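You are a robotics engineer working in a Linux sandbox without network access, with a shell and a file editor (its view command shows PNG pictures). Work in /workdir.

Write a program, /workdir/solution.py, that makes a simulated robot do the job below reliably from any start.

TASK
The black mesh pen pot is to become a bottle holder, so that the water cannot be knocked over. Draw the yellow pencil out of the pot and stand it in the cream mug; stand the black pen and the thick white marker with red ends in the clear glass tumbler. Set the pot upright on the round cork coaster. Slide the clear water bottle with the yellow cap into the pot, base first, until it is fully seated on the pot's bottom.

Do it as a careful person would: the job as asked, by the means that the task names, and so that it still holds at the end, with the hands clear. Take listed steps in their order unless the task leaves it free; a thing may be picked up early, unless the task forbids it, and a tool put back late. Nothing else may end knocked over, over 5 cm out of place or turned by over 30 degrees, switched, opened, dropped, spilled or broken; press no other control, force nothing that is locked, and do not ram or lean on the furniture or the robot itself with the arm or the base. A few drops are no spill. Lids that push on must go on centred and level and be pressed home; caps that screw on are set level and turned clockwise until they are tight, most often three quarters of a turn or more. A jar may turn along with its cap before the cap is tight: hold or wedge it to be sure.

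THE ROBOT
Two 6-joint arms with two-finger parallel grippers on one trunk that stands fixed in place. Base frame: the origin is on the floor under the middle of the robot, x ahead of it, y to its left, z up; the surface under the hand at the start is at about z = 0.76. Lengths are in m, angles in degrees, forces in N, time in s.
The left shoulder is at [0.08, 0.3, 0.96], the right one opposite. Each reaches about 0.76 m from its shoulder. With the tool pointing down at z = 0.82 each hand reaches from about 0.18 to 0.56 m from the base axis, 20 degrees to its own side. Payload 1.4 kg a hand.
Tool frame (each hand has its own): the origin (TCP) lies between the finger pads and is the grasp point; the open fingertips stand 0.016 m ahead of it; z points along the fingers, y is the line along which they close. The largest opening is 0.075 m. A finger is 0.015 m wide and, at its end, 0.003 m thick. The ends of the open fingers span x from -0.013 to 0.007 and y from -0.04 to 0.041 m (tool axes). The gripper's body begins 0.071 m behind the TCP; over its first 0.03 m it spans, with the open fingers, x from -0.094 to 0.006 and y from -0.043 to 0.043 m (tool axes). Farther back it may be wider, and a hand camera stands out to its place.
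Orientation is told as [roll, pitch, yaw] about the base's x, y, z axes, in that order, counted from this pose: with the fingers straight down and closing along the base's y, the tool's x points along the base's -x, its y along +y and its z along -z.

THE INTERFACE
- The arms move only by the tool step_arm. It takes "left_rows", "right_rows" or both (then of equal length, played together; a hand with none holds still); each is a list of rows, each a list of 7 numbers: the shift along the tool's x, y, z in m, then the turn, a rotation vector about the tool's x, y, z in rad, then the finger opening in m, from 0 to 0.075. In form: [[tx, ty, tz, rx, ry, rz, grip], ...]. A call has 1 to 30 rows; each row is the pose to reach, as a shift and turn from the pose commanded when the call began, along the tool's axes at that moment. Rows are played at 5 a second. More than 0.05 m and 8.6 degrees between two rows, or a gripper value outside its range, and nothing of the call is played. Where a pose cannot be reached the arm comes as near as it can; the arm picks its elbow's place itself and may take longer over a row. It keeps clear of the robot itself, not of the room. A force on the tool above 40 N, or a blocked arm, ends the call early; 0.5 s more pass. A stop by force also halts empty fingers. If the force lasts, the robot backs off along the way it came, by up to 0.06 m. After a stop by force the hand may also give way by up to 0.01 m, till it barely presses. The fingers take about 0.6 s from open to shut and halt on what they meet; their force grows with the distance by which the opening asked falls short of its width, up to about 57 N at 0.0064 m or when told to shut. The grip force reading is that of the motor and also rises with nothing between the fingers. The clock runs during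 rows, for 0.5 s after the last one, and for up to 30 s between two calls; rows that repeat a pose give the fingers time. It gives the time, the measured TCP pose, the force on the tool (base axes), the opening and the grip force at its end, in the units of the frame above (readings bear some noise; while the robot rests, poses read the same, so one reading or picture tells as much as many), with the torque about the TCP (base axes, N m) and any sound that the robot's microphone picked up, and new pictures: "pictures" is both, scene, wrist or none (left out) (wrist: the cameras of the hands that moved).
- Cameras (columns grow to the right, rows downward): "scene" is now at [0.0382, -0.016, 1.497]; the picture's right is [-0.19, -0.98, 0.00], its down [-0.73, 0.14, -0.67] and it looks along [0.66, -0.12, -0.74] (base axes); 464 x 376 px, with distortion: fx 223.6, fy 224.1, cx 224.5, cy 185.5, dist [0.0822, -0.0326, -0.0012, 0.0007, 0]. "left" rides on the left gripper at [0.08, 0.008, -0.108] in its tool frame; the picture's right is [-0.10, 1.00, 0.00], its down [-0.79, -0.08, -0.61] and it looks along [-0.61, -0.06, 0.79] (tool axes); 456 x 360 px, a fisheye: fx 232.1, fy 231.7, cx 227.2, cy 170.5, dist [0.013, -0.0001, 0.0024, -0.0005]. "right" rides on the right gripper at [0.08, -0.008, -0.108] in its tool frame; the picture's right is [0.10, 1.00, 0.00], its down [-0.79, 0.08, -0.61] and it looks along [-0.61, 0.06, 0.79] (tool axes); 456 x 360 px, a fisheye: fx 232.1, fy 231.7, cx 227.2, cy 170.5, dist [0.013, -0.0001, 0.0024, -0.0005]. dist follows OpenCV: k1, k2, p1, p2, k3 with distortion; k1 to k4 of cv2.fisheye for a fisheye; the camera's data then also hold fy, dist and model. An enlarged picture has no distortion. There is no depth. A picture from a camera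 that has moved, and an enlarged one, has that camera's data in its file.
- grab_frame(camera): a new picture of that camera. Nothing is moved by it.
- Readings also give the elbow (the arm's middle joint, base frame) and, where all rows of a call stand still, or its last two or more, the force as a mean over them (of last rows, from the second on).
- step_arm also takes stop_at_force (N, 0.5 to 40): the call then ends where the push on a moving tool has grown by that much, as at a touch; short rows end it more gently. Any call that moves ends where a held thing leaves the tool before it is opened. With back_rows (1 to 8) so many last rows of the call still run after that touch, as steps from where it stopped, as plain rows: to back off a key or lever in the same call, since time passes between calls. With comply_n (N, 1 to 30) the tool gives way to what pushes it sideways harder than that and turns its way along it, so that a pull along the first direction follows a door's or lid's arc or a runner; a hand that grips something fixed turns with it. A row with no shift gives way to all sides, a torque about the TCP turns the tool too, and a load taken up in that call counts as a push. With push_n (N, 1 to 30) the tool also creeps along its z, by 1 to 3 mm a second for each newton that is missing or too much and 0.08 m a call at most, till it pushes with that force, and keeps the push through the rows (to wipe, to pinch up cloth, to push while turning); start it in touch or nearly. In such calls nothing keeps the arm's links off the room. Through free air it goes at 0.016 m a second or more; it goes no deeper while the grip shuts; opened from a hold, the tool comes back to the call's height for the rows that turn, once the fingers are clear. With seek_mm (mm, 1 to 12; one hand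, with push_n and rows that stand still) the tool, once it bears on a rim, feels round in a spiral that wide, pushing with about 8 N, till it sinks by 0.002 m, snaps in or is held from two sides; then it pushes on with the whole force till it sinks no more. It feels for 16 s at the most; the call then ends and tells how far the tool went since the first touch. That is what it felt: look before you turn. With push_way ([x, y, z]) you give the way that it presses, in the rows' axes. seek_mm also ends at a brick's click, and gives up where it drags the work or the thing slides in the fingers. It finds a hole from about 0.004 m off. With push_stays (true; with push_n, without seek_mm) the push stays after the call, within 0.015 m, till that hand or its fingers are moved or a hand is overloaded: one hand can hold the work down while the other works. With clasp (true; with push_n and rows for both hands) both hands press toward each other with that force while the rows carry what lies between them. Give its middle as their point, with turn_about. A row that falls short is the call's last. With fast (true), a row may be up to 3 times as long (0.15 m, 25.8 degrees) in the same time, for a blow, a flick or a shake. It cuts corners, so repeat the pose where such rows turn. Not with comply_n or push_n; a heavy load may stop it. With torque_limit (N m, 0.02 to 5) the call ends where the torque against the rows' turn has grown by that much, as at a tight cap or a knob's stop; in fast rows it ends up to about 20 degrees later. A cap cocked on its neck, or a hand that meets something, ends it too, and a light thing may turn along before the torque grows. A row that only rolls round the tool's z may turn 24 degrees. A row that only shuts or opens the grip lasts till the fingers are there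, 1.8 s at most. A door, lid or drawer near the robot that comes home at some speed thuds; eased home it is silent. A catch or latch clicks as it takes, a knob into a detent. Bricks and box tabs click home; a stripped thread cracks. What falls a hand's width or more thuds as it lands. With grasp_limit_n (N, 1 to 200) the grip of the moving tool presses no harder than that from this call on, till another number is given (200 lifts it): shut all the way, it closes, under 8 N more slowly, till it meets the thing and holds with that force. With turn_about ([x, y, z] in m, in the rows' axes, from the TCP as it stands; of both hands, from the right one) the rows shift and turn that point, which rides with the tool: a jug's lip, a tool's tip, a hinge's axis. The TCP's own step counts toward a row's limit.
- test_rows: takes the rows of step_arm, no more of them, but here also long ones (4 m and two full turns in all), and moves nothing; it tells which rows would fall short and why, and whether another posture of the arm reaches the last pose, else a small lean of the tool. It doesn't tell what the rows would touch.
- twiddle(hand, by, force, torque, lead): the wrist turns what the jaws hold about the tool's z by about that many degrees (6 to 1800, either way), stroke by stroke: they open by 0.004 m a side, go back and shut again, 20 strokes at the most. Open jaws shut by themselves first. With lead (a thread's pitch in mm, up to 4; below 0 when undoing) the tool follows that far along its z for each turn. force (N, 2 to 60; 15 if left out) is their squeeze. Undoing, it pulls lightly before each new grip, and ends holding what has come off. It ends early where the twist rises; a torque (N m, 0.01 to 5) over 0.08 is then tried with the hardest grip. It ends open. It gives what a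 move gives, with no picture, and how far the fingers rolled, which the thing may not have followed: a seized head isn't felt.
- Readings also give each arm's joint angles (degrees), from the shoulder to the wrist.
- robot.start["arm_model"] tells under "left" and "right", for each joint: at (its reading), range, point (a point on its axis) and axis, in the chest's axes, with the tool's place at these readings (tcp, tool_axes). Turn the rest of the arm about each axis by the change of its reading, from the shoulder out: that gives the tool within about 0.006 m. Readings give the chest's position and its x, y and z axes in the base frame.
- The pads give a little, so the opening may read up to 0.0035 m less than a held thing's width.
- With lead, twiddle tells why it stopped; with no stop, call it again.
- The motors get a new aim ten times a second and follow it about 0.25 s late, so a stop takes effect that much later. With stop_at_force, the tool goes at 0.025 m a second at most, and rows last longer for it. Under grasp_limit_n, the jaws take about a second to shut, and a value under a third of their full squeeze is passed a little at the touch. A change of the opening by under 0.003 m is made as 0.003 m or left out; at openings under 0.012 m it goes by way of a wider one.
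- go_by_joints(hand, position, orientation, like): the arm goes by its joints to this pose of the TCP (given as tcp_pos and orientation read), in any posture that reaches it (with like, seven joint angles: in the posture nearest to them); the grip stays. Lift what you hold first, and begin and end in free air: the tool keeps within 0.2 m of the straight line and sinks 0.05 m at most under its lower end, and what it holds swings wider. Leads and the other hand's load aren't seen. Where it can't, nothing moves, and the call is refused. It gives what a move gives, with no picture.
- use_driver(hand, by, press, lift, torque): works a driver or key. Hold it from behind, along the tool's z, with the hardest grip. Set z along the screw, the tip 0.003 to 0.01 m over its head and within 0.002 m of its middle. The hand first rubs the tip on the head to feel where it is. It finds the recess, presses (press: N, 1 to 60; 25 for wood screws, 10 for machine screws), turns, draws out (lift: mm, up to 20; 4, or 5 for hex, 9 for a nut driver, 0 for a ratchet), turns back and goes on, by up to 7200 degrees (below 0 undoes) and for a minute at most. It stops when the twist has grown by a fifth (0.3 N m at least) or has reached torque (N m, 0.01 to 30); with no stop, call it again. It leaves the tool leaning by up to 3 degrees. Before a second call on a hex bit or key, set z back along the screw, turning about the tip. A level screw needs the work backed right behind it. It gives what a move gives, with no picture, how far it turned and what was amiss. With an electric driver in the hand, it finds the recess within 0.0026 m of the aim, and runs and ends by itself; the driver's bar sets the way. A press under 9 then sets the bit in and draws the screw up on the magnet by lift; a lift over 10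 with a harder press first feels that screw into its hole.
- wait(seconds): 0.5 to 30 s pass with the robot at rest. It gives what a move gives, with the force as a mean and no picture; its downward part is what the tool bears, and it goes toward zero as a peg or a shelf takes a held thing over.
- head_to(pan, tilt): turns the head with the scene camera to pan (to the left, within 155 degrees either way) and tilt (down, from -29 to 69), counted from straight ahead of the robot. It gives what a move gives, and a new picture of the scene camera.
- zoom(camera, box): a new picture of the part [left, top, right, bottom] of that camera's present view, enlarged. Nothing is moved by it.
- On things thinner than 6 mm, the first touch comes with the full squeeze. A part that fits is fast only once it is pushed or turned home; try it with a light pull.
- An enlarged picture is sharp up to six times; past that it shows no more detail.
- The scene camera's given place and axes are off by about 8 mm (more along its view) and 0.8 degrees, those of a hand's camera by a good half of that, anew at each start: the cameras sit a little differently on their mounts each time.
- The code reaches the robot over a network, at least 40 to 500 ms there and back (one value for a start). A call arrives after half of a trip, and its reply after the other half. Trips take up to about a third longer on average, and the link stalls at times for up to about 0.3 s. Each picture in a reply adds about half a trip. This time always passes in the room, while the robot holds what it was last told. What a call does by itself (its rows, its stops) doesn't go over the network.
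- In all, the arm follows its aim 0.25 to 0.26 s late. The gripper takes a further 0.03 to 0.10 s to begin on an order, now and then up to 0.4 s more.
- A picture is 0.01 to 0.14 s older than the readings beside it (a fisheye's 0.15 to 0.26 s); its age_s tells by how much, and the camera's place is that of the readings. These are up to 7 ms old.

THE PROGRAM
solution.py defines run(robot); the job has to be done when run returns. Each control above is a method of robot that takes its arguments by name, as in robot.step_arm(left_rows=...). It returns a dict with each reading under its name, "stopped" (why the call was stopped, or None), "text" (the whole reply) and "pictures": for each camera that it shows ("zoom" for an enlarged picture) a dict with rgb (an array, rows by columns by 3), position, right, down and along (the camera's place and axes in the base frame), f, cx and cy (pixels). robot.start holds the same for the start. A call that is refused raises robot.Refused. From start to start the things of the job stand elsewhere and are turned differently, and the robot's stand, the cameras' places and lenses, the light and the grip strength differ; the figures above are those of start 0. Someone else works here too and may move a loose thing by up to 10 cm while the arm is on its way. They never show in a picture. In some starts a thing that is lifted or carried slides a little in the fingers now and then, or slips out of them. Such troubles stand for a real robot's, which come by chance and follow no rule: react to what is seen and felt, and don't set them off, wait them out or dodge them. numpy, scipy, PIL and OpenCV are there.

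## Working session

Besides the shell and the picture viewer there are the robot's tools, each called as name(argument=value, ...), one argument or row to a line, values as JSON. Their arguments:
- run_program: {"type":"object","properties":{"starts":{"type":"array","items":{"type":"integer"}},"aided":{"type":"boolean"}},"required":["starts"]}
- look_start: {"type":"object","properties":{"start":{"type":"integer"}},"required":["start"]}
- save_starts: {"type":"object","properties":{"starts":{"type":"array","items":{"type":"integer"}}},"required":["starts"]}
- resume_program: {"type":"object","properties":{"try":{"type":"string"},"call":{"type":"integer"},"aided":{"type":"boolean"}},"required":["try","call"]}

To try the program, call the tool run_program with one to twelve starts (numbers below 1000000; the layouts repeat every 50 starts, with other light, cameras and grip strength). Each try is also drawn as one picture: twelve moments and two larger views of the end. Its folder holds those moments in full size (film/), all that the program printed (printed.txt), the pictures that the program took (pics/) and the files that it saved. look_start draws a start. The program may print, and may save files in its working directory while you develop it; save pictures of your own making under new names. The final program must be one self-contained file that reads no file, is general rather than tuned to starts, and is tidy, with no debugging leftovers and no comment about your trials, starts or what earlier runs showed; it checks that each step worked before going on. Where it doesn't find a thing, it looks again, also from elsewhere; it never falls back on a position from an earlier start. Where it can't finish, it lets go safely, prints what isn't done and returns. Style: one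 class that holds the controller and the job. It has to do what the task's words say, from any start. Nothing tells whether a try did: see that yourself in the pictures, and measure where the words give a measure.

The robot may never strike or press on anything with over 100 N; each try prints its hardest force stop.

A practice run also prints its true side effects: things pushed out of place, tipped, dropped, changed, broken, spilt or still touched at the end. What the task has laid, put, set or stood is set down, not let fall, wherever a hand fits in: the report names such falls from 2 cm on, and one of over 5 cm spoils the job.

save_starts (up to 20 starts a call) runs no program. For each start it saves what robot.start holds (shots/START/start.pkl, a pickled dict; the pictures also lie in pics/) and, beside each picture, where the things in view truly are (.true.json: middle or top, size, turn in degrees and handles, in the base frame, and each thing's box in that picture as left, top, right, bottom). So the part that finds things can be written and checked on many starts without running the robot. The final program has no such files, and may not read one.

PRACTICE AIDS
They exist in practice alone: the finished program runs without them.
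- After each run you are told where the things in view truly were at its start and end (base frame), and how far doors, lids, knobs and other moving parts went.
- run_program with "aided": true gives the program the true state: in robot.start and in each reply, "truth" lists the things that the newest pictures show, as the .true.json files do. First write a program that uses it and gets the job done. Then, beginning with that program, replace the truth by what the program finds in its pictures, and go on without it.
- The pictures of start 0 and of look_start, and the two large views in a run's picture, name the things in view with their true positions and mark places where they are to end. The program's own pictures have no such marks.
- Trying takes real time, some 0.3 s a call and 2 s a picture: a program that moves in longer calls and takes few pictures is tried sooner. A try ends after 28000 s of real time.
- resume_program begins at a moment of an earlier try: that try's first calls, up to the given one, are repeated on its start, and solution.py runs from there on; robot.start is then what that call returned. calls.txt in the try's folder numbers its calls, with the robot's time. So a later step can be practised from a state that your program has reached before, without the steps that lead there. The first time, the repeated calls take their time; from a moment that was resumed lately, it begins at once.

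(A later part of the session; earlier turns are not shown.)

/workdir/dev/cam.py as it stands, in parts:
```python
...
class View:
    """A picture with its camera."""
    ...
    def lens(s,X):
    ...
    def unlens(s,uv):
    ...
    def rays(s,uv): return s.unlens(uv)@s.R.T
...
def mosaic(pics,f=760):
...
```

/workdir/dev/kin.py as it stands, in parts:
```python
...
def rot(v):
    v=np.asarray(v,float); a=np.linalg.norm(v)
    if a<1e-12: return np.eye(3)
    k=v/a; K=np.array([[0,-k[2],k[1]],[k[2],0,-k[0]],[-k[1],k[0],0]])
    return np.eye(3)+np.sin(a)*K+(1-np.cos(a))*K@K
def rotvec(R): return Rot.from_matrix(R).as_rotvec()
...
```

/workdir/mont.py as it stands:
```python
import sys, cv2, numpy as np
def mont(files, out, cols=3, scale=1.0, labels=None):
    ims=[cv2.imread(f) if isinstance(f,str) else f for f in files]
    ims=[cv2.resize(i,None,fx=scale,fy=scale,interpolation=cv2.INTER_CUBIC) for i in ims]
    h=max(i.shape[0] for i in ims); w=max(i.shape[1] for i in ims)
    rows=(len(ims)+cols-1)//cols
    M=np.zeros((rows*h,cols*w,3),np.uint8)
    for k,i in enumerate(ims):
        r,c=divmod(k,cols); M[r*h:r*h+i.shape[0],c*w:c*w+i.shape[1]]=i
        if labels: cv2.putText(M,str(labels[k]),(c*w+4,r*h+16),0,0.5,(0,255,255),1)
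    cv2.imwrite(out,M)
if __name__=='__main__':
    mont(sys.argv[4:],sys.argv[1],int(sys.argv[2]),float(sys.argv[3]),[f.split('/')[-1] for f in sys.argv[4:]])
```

View /workdir/view/a.png

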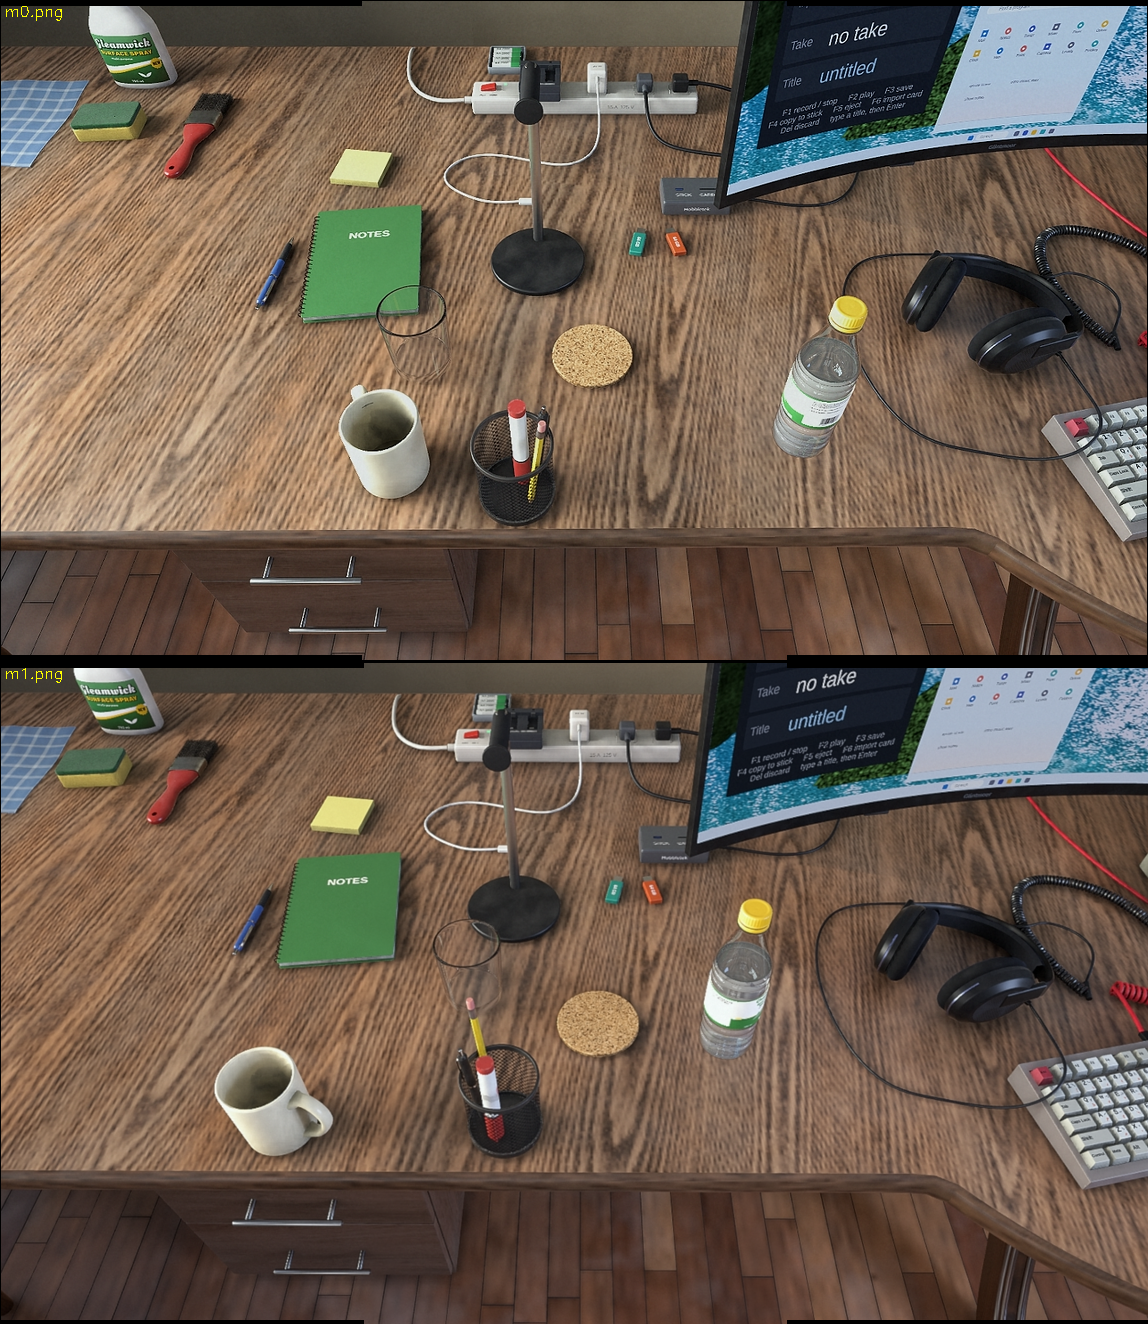

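```bash
cd /workdir; cat > dev/reg.py <<'E'
import cv2, numpy as np
from kin import *; from cam import *
from scipy.optimize import least_squares
def blur(a,s): return cv2.GaussianBlur(a,(0,0),s)
def logs(rgb,s=0):
    a=rgb.astype(np.float32)
    return np.log((blur(a,s) if s else a)+6)
def wood_like(rgb,where):
    L=logs(rgb,1.0); a=L[...,0]-L[...,1]; b=L[...,1]-L[...,2]; y=L[...,1]
    w=where&(a+b>0.2)
    if w.sum()<50: return np.zeros(a.shape,bool)
    am,bm,ym=np.median(a[w]),np.median(b[w]),np.median(y[w])
    m=(np.abs(a-am)<0.6*am)&(np.abs(b-bm-(a-am)*0.8)<0.14)&(y>ym-0.9)&(rgb.max(2)<253)
    m=cv2.morphologyEx(m.astype(np.uint8),cv2.MORPH_CLOSE,np.ones((2,2),np.uint8))
    return cv2.erode(m,np.ones((3,3),np.uint8))>0
def grain(y,mask,s0=0.8,s1=4.0):
    m=mask.astype(np.float32)
    d=blur(y*m,s0)/(blur(m,s0)+1e-3)-blur(y*m,s1)/(blur(m,s1)+1e-3); d*=m
    return d/np.sqrt(blur(d*d,8)/(blur(m,8)+1e-3)+1e-4)
class Desk:
    def __init__(s,m):
        s.view=m; H,W=m.rgb.shape[:2]
        P=m.hit(np.stack(np.meshgrid(np.arange(W),np.arange(H)),-1),TABLE)
        core=(P[...,0]>0.45)&(P[...,0]<0.8)&(np.abs(P[...,1])<0.4)
        s.mask=wood_like(m.rgb,core)&(P[...,0]>0.33)&(P[...,0]<1.25)
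        s.y=logs(m.rgb).mean(2); s.rays={}
    def render(s,v):
        H,W=v.rgb.shape[:2]; key=(H,W,*v.f,*v.c)
        if key not in s.rays:
            g=np.stack(np.meshgrid((np.arange(3*W)-1)/3,(np.arange(3*H)-1)/3),-1)
            s.rays[key]=v.unlens(g).astype(np.float32)
        m=s.view; d=v.p-m.p
        Hm=m.R.T@(np.outer(d,v.R[2])+(TABLE-v.p[2])*v.R)
        K=np.array([[m.f[0],0,m.c[0]],[0,m.f[1],m.c[1]],[0,0,1]])
        X=cv2.transform(s.rays[key],np.vstack([K@Hm,v.R[2]]).astype(np.float32))
        ok=(X[...,3]<-0.12)&(X[...,2]<0); z=np.where(ok,X[...,2],1)
        u=np.where(ok,X[...,0]/z,-9); w=np.where(ok,X[...,1]/z,-9)
        y=cv2.resize(cv2.remap(s.y,u,w,cv2.INTER_LINEAR),(W,H),interpolation=cv2.INTER_AREA)
        k=cv2.resize(cv2.remap(s.mask.astype(np.float32),u,w,cv2.INTER_LINEAR),(W,H),interpolation=cv2.INTER_AREA)
        return y,k>0.95
def nudge(p,R,x): return p+x[:3],rot(x[3:])@R
def jac(v,P):
    """pixel change per shift and turn of the camera"""
    X=(P-v.p)@v.R; u=v.lens(X)
    D=np.stack([(v.lens(X+1e-5*e)-u)/1e-5 for e in np.eye(3)],-1)@v.R.T
    r=P-v.p
    return u,np.concatenate([-D,np.cross(D,r[:,None,:])],-1)
def coarse(desk,v,y,wood,reach):
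    ym,mm=desk.render(v); A=grain(ym,mm,1.0,6); B=grain(y,wood,1.0,6)
    h=14; Bp=cv2.copyMakeBorder(B,*[reach]*4,cv2.BORDER_CONSTANT); C=[];N=[]
    for j in range(h,A.shape[0]-h,12):
        for i in range(h,A.shape[1]-h,12):
            if mm[j-h:j+h+1,i-h:i+h+1].mean()<0.6 or wood[j-h:j+h+1,i-h:i+h+1].mean()<0.2: continue
            T=A[j-h:j+h+1,i-h:i+h+1]
            N.append(cv2.matchTemplate(Bp[j-h:j+h+1+2*reach,i-h:i+h+1+2*reach],T,cv2.TM_CCORR)/(T*T).sum()); C.append((i,j))
    if len(C)<8: return False
    N=np.array(N); C=np.array(C,float); n=len(C); P=v.hit(C,TABLE); _,J=jac(v,P)
    best=N.reshape(n,-1).argmax(1); D=np.stack([best%N.shape[2],best//N.shape[2]],-1)-reach
    val=N.reshape(n,-1).max(1); pr=np.maximum(val,0.01)**4; pr/=pr.sum()
    rng=np.random.default_rng(0); idx=rng.choice(n,(1500,3),p=pr)
    Js=J[idx].reshape(-1,6,6); Ds=D[idx].reshape(-1,6); W=np.diag([1/0.01**2]*3+[1/0.06**2]*3)
    X=np.linalg.solve(Js.transpose(0,2,1)@Js+W,(Js.transpose(0,2,1)@Ds[...,None]))[...,0]
    E=np.rint(np.einsum('nij,hj->hni',J,X)).astype(int)+reach; inside=((E>=0)&(E<=2*reach)).all(-1); E=np.clip(E,0,2*reach)
    S=(np.maximum(N[np.arange(n)[None],E[...,1],E[...,0]],0)**2*inside).sum(1)
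    x=X[S.argmax()]
    for tol in (4,3,2):
        w=np.linalg.norm(J@x-D,axis=1)<tol
        Jw=J[w].reshape(-1,6); x=np.linalg.solve(Jw.T@Jw+W,Jw.T@D[w].ravel())
    v.p,v.R=nudge(v.p,v.R,x); return w.sum()
def fine(desk,v,y,wood,s0=0.9):
    ym,mm=desk.render(v); m=mm&wood
    A=grain(ym,m,s0+0.2); B=grain(y,m,s0); m=cv2.erode(m.astype(np.uint8),np.ones((3,3),np.uint8)).astype(np.float32)
    gx=cv2.Sobel(A+B,cv2.CV_32F,1,0,ksize=1)/4*m; gy=cv2.Sobel(A+B,cv2.CV_32F,0,1,ksize=1)/4*m; e=(A-B)*m
    n=16; H,W=(np.array(A.shape)//n)
    cell=lambda a:a[:H*n,:W*n].reshape(H,n,W,n).sum((1,3)).ravel()
    cnt=cell(m); ncc=cell(A*B*m)/np.sqrt(cell(A*A*m)*cell(B*B*m)+1e-6)
    ok=(cnt>80)&(ncc>0.5)
    G=np.stack([cell(gx*gx),cell(gx*gy),cell(gx*gy),cell(gy*gy)],-1).reshape(-1,2,2)[ok]+0.5*np.eye(2)
    b=np.stack([cell(gx*e),cell(gy*e)],-1)[ok]
    U,V=np.meshgrid(np.arange(A.shape[1],dtype=np.float32),np.arange(A.shape[0],dtype=np.float32))
    C=np.stack([cell(U*m),cell(V*m)],-1)[ok]/cnt[ok,None]
    D=np.linalg.solve(G,b[...,None])[...,0]
    var=np.maximum(cell(e*e)[ok]/cnt[ok],0.15)*12
    I=np.linalg.inv(np.linalg.inv(G/var[:,None,None])+0.1**2*np.eye(2))
    return v.hit(C,TABLE),C+D,np.linalg.cholesky(I).transpose(0,2,1),ncc[ok]
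def register(desk,v,reach=30,verbose=False):
    _,mm=desk.render(v); y=logs(v.rgb).mean(2); wood=wood_like(v.rgb,mm)
    p0,R0_=v.p.copy(),v.R.copy()
    n0=coarse(desk,v,y,wood,reach)
    if not n0: return None
    if reach>12: n0=coarse(desk,v,y,wood,8)
    for it in range(4):
        P,uv,S,ncc=fine(desk,v,y,wood)
        if len(P)<6: return None
        for _ in range(3):
            u,J=jac(v,P); r=(S@(uv-u)[...,None])[...,0]; Jw=S@J
            w=1/(1+(r*r).sum(1)/6); Hs=np.einsum('n,nij,nik->jk',w,Jw,Jw)
            x=np.linalg.solve(Hs+np.diag([1e4]*3+[300]*3),np.einsum('n,nij,ni->j',w,Jw,r))
            v.p,v.R=nudge(v.p,v.R,x)
    sd=np.sqrt(np.diag(np.linalg.inv(Hs)))
    if verbose: print('n0',n0,'n',len(P),'ncc %.2f'%np.median(ncc),'chi %.2f'%np.median(np.linalg.norm(r,axis=1)),'dp',np.round(1000*(v.p-p0),1),'dw',np.round(np.degrees(rotvec(v.R@R0_.T)),2),'sd',np.round(1000*sd[:3],1),np.round(np.degrees(sd[3:]),2))
    return (P-desk.view.p)@desk.view.R,uv,S
E
cat > dev/t2.py <<'E'
import sys,pickle,time; sys.path[:0]=['dev','.']
from reg import *
from mont import mont
r=sys.argv[1]
L=pickle.load(open(f'runs/{r}/log.pkl','rb'))
desk=Desk(mosaic([x['pictures']['zoom'] for t,x in L if t=='map']))
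ims=[]; out=[]
for t,x in L:
    if t!='look': continue
    h=[k for k in x['pictures'] if k in('left','right')][0]
    v=View(x['pictures'][h]); t0=time.time()
    print(h[0],x[h+'_orientation'][1],end=' ')
    o=register(desk,v,verbose=True)
    if o is None: print('fail')
    out.append((h,x,v.p,v.R,o))
    if len(out)%15==1:
        y,m=desk.render(v); w=wood_like(v.rgb,m)
        ims+=[v.rgb[...,::-1]]+[cv2.cvtColor(np.clip(128+50*g,0,255).astype(np.uint8),cv2.COLOR_GRAY2BGR) for g in (grain(y,m),grain(logs(v.rgb).mean(2),w))]
print(time.time()-t0)
mont(ims,'view/a.png',3,1.2); pickle.dump(out,open(f'dev/reg_{r}.pkl','wb'))
E
python3 dev/t2.py 004_start0
```

```text
l -39.5 n0 234 n 145 ncc 0.95 chi 0.53 dp [-4.  11.4  1.1] dw [0.49 0.68 0.57] sd [0.2 0.2 0.2] [0.01 0.02 0.02]
l -50.4 n0 143 n 96 ncc 0.94 chi 0.64 dp [-8.2 15.9  2.9] dw [0.57 0.76 0.55] sd [0.3 0.3 0.3] [0.03 0.04 0.03]
l -63.1 n0 96 n 70 ncc 0.92 chi 0.46 dp [-6.5 11.7  4.2] dw [0.3  0.74 0.75] sd [0.4 0.5 0.4] [0.02 0.05 0.04]
l -51.8 n0 164 n 113 ncc 0.94 chi 0.62 dp [-5.5 11.8  1.3] dw [0.94 0.61 0.57] sd [0.2 0.2 0.2] [0.01 0.03 0.02]
l -54.4 n0 107 n 73 ncc 0.94 chi 0.63 dp [-5.6  3.1  0.4] dw [1.3  0.43 0.92] sd [0.4 0.4 0.4] [0.04 0.04 0.04]
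l -56.9 n0 118 n 86 ncc 0.93 chi 0.55 dp [-7.5 11.7  2.8] dw [0.62 0.7  0.36] sd [0.3 0.4 0.4] [0.02 0.04 0.04]
l -44.2 n0 183 n 116 ncc 0.95 chi 0.47 dp [-5.4 14.8  1.9] dw [0.77 0.44 0.53] sd [0.2 0.3 0.3] [0.02 0.03 0.02]
l -38.7 n0 205 n 128 ncc 0.93 chi 0.49 dp [-2.9  5.3  0.1] dw [1.19 0.24 0.72] sd [0.2 0.2 0.2] [0.02 0.03 0.02]
l -24.6 n0 311 n 191 ncc 0.96 chi 0.48 dp [-2.6 10.5 -1.8] dw [1.13 0.29 0.1 ] sd [0.2 0.2 0.2] [0.01 0.02 0.01]
l -50.5 n0 168 n 115 ncc 0.92 chi 0.51 dp [-4.4  8.6  1.9] dw [0.47 0.61 0.6 ] sd [0.2 0.2 0.2] [0.01 0.03 0.02]
l -54.2 n0 148 n 105 ncc 0.94 chi 0.58 dp [-5.3 13.7  2. ] dw [1.14 0.2  0.56] sd [0.2 0.3 0.3] [0.01 0.03 0.02]
l -34.4 n0 253 n 161 ncc 0.96 chi 0.57 dp [-2.1  6.  -5.8] dw [1.94 0.17 0.65] sd [0.2 0.2 0.2] [0.02 0.02 0.01]
l -43.9 n0 206 n 134 ncc 0.93 chi 0.51 dp [-2.3  5.8  1.7] dw [ 1.13 -0.02  0.48] sd [0.2 0.2 0.2] [0.02 0.03 0.02]
l -45.4 n0 202 n 140 ncc 0.95 chi 0.58 dp [-4.2  8.1  1.4] dw [0.52 0.87 0.57] sd [0.2 0.2 0.2] [0.01 0.03 0.02]
l -50.7 n0 129 n 95 ncc 0.95 chi 0.52 dp [-5.2  3.2 -0.2] dw [1.47 0.36 0.76] sd [0.3 0.3 0.3] [0.04 0.03 0.03]
l -30.2 n0 297 n 193 ncc 0.95 chi 0.52 dp [-2.5  9.3 -1.2] dw [1.15 0.35 0.24] sd [0.2 0.2 0.1] [0.01 0.02 0.01]
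l -41.9 n0 159 n 94 ncc 0.91 chi 0.55 dp [-4.5  3.3  0. ] dw [1.17 0.39 0.73] sd [0.3 0.3 0.4] [0.03 0.04 0.03]
l -42.0 n0 191 n 133 ncc 0.95 chi 0.50 dp [-5.5 12.3  1.7] dw [0.42 0.77 0.27] sd [0.2 0.2 0.2] [0.02 0.03 0.02]
l -63.8 n0 77 n 70 ncc 0.92 chi 0.54 dp [-7.1 13.   2.3] dw [1.01 0.56 0.62] sd [0.4 0.5 0.5] [0.02 0.06 0.04]
l -38.1 n0 226 n 145 ncc 0.96 chi 0.54 dp [-6.1 14.7  0.6] dw [0.5  0.75 0.33] sd [0.2 0.2 0.2] [0.02 0.03 0.02]
l -63.6 n0 68 n 57 ncc 0.92 chi 0.50 dp [-8.  12.8  3.1] dw [0.7  0.73 0.72] sd [0.5 0.6 0.6] [0.03 0.07 0.05]
l -54.7 n0 130 n 85 ncc 0.93 chi 0.57 dp [-4.3  3.4  0.7] dw [0.87 0.51 1.  ] sd [0.4 0.3 0.4] [0.04 0.04 0.04]
l -54.2 n0 156 n 104 ncc 0.94 chi 0.53 dp [-6.5  9.5  1.6] dw [0.87 0.63 0.32] sd [0.2 0.3 0.2] [0.01 0.03 0.02]
l -34.9 n0 276 n 164 ncc 0.95 chi 0.49 dp [-2.7  8.7 -0.1] dw [0.96 0.5  0.59] sd [0.2 0.2 0.1] [0.01 0.02 0.01]
l -34.7 n0 274 n 163 ncc 0.95 chi 0.46 dp [-3.5  7.6 -0.1] dw [1.01 0.45 0.35] sd [0.2 0.2 0.1] [0.01 0.02 0.01]
l -35.1 n0 264 n 162 ncc 0.95 chi 0.47 dp [-3.   8.4  0. ] dw [0.91 0.44 0.48] sd [0.2 0.2 0.2] [0.01 0.02 0.01]
l -34.8 n0 274 n 168 ncc 0.94 chi 0.47 dp [-3.   7.6 -0.5] dw [1.04 0.51 0.41] sd [0.2 0.2 0.1] [0.01 0.02 0.01]
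l -34.5 n0 275 n 170 ncc 0.94 chi 0.47 dp [-3.   7.3 -0.4] dw [1.02 0.47 0.38] sd [0.2 0.2 0.1] [0.01 0.02 0.01]
l -35.3 n0 276 n 168 ncc 0.95 chi 0.49 dp [-3.   7.7 -0.2] dw [0.99 0.45 0.48] sd [0.2 0.2 0.1] [0.01 0.02 0.01]
l -35.0 n0 273 n 169 ncc 0.94 chi 0.48 dp [-3.   7.4 -0.1] dw [0.99 0.43 0.38] sd [0.2 0.2 0.1] [0.01 0.02 0.01]
l -35.0 n0 274 n 168 ncc 0.94 chi 0.45 dp [-2.7  8.3 -0.2] dw [0.96 0.47 0.57] sd [0.2 0.2 0.1] [0.01 0.02 0.01]
r -39.5 n0 162 n 110 ncc 0.94 chi 1.01 dp [-8.4 10.5 -0.7] dw [ 2.28 -2.79 -0.3 ] sd [0.3 0.3 0.3] [0.02 0.04 0.02]
r -41.5 n0 151 n 107 ncc 0.93 chi 0.95 dp [-7.3 11.5 -0.1] dw [ 1.59 -2.91 -0.19] sd [0.3 0.3 0.3] [0.02 0.04 0.03]
r -58.3 n0 63 n 59 ncc 0.91 chi 0.86 dp [-8.9 11.9  2.7] dw [ 2.01 -3.35  0.17] sd [0.5 0.8 0.7] [0.03 0.07 0.06]
r -55.7 n0 67 n 55 ncc 0.93 chi 0.65 dp [-9.7 20.  26.7] dw [ 5.89 -5.3   0.06] sd [0.5 0.6 0.7] [0.02 0.07 0.04]
r -21.2 n0 210 n 126 ncc 0.95 chi 0.66 dp [-15.5  19.5  -7.5] dw [ 2.49 -1.29 -0.93] sd [0.3 0.3 0.4] [0.03 0.04 0.02]
r -63.9 n0 24 n 17 ncc 0.85 chi 0.60 dp [-12.5  22.7  -4.4] dw [ 2.24 -2.    0.54] sd [6.2 2.9 3.4] [0.17 0.22 0.35]
r -53.5 n0 77 n 56 ncc 0.89 chi 0.79 dp [-13.7  17.8   5. ] dw [ 3.33 -0.82  0.34] sd [0.7 0.6 0.6] [0.04 0.06 0.06]
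r -35.8 n0 142 n 88 ncc 0.94 chi 0.72 dp [-17.2  20.9  -1.7] dw [ 3.04 -0.75 -0.44] sd [0.4 0.3 0.4] [0.03 0.05 0.03]
r -47.1 n0 135 n 94 ncc 0.94 chi 0.69 dp [-14.5  18.7   1.7] dw [ 3.91 -0.61 -0.13] sd [0.3 0.3 0.3] [0.02 0.04 0.03]
r -28.2 n0 199 n 138 ncc 0.95 chi 0.84 dp [-8.9  9.2 -3.2] dw [ 2.29 -3.28 -0.66] sd [0.2 0.2 0.2] [0.02 0.03 0.02]
r -49.3 n0 70 n 45 ncc 0.90 chi 0.63 dp [-18.3  21.2   2.4] dw [ 3.04  0.   -0.28] sd [0.9 0.9 1.1] [0.06 0.07 0.07]
r -45.7 n0 95 n 64 ncc 0.92 chi 0.67 dp [-15.8  20.5   1.8] dw [ 2.75 -0.88 -0.04] sd [0.7 0.6 0.6] [0.05 0.06 0.06]
r -59.8 n0 46 n 35 ncc 0.93 chi 0.67 dp [-9.1 12.2  5. ] dw [ 2.87 -3.63  0.64] sd [0.9 1.2 1.7] [0.05 0.15 0.09]
r -63.8 n0 30 n 27 ncc 0.91 chi 0.65 dp [-16.8  14.6   8. ] dw [ 3.01 -0.36  0.55] sd [2.5 2.5 1.8] [0.09 0.14 0.2 ]
r -35.6 n0 87 n 63 ncc 0.90 chi 0.67 dp [-18.4  21.8   3.9] dw [ 4.08 -1.17 -0.91] sd [0.5 0.5 0.7] [0.05 0.05 0.05]
r -45.8 n0 134 n 91 ncc 0.92 chi 0.73 dp [-12.6  18.9   1.1] dw [ 3.15 -1.86  0.01] sd [0.4 0.4 0.4] [0.02 0.05 0.03]
r -61.7 n0 35 n 30 ncc 0.89 chi 0.72 dp [-11.   16.2   4.3] dw [ 1.58 -2.54  0.44] sd [1.2 1.5 1.2] [0.05 0.11 0.12]
r -47.2 n0 145 n 102 ncc 0.93 chi 0.82 dp [-10.6  15.3   1.8] dw [ 3.4 -2.2 -0.1] sd [0.3 0.3 0.4] [0.02 0.05 0.03]
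r -48.5 n0 154 n 104 ncc 0.94 chi 0.79 dp [-14.6  19.8   1.5] dw [ 4.13 -0.67 -0.11] sd [0.3 0.4 0.4] [0.02 0.04 0.03]
r -61.1 n0 70 n 53 ncc 0.92 chi 0.78 dp [-10.9  17.    5.2] dw [ 4.05 -2.27  0.63] sd [0.5 0.6 0.8] [0.03 0.07 0.05]
r -52.5 n0 110 n 76 ncc 0.92 chi 0.74 dp [-11.9  17.9   2.5] dw [ 3.5  -2.24  0.27] sd [0.4 0.4 0.5] [0.02 0.06 0.04]
r -43.1 n0 170 n 119 ncc 0.94 chi 0.88 dp [-9.8 16.1  1.3] dw [ 3.37 -2.22  0.01] sd [0.3 0.2 0.3] [0.02 0.04 0.02]
r -56.7 n0 66 n 49 ncc 0.94 chi 0.71 dp [-10.1  13.5   2.8] dw [ 2.45 -3.46  0.39] sd [0.6 0.8 0.9] [0.03 0.09 0.06]
r -35.2 n0 194 n 126 ncc 0.93 chi 0.86 dp [-9.8 14.9 -1.2] dw [ 2.93 -2.19 -0.57] sd [0.2 0.2 0.3] [0.02 0.04 0.02]
r -34.6 n0 207 n 130 ncc 0.93 chi 0.91 dp [-10.4  16.5  -1.5] dw [ 2.94 -2.21 -0.32] sd [0.2 0.2 0.3] [0.02 0.03 0.02]
r -34.7 n0 206 n 128 ncc 0.94 chi 0.98 dp [-10.2  16.1  -1.4] dw [ 2.9  -2.23 -0.4 ] sd [0.2 0.2 0.3] [0.02 0.03 0.02]
r -34.9 n0 200 n 128 ncc 0.93 chi 1.01 dp [-10.   14.9  -1.6] dw [ 2.95 -2.25 -0.55] sd [0.2 0.2 0.3] [0.02 0.03 0.02]
r -34.4 n0 204 n 132 ncc 0.94 chi 0.87 dp [-9.9 15.3 -1.5] dw [ 2.93 -2.17 -0.53] sd [0.2 0.2 0.3] [0.02 0.03 0.02]
r -35.2 n0 198 n 128 ncc 0.93 chi 0.97 dp [-9.8 14.9 -1.4] dw [ 2.95 -2.23 -0.58] sd [0.2 0.2 0.3] [0.02 0.03 0.02]
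r -34.9 n0 199 n 127 ncc 0.94 chi 1.04 dp [-9.8 15.  -1.6] dw [ 2.94 -2.22 -0.58] sd [0.2 0.2 0.3] [0.02 0.03 0.02]
r -34.7 n0 209 n 127 ncc 0.93 chi 0.94 dp [-10.   16.   -1.8] dw [ 2.91 -2.22 -0.38] sd [0.2 0.2 0.3] [0.02 0.04 0.02]
0.3222179412841797
```

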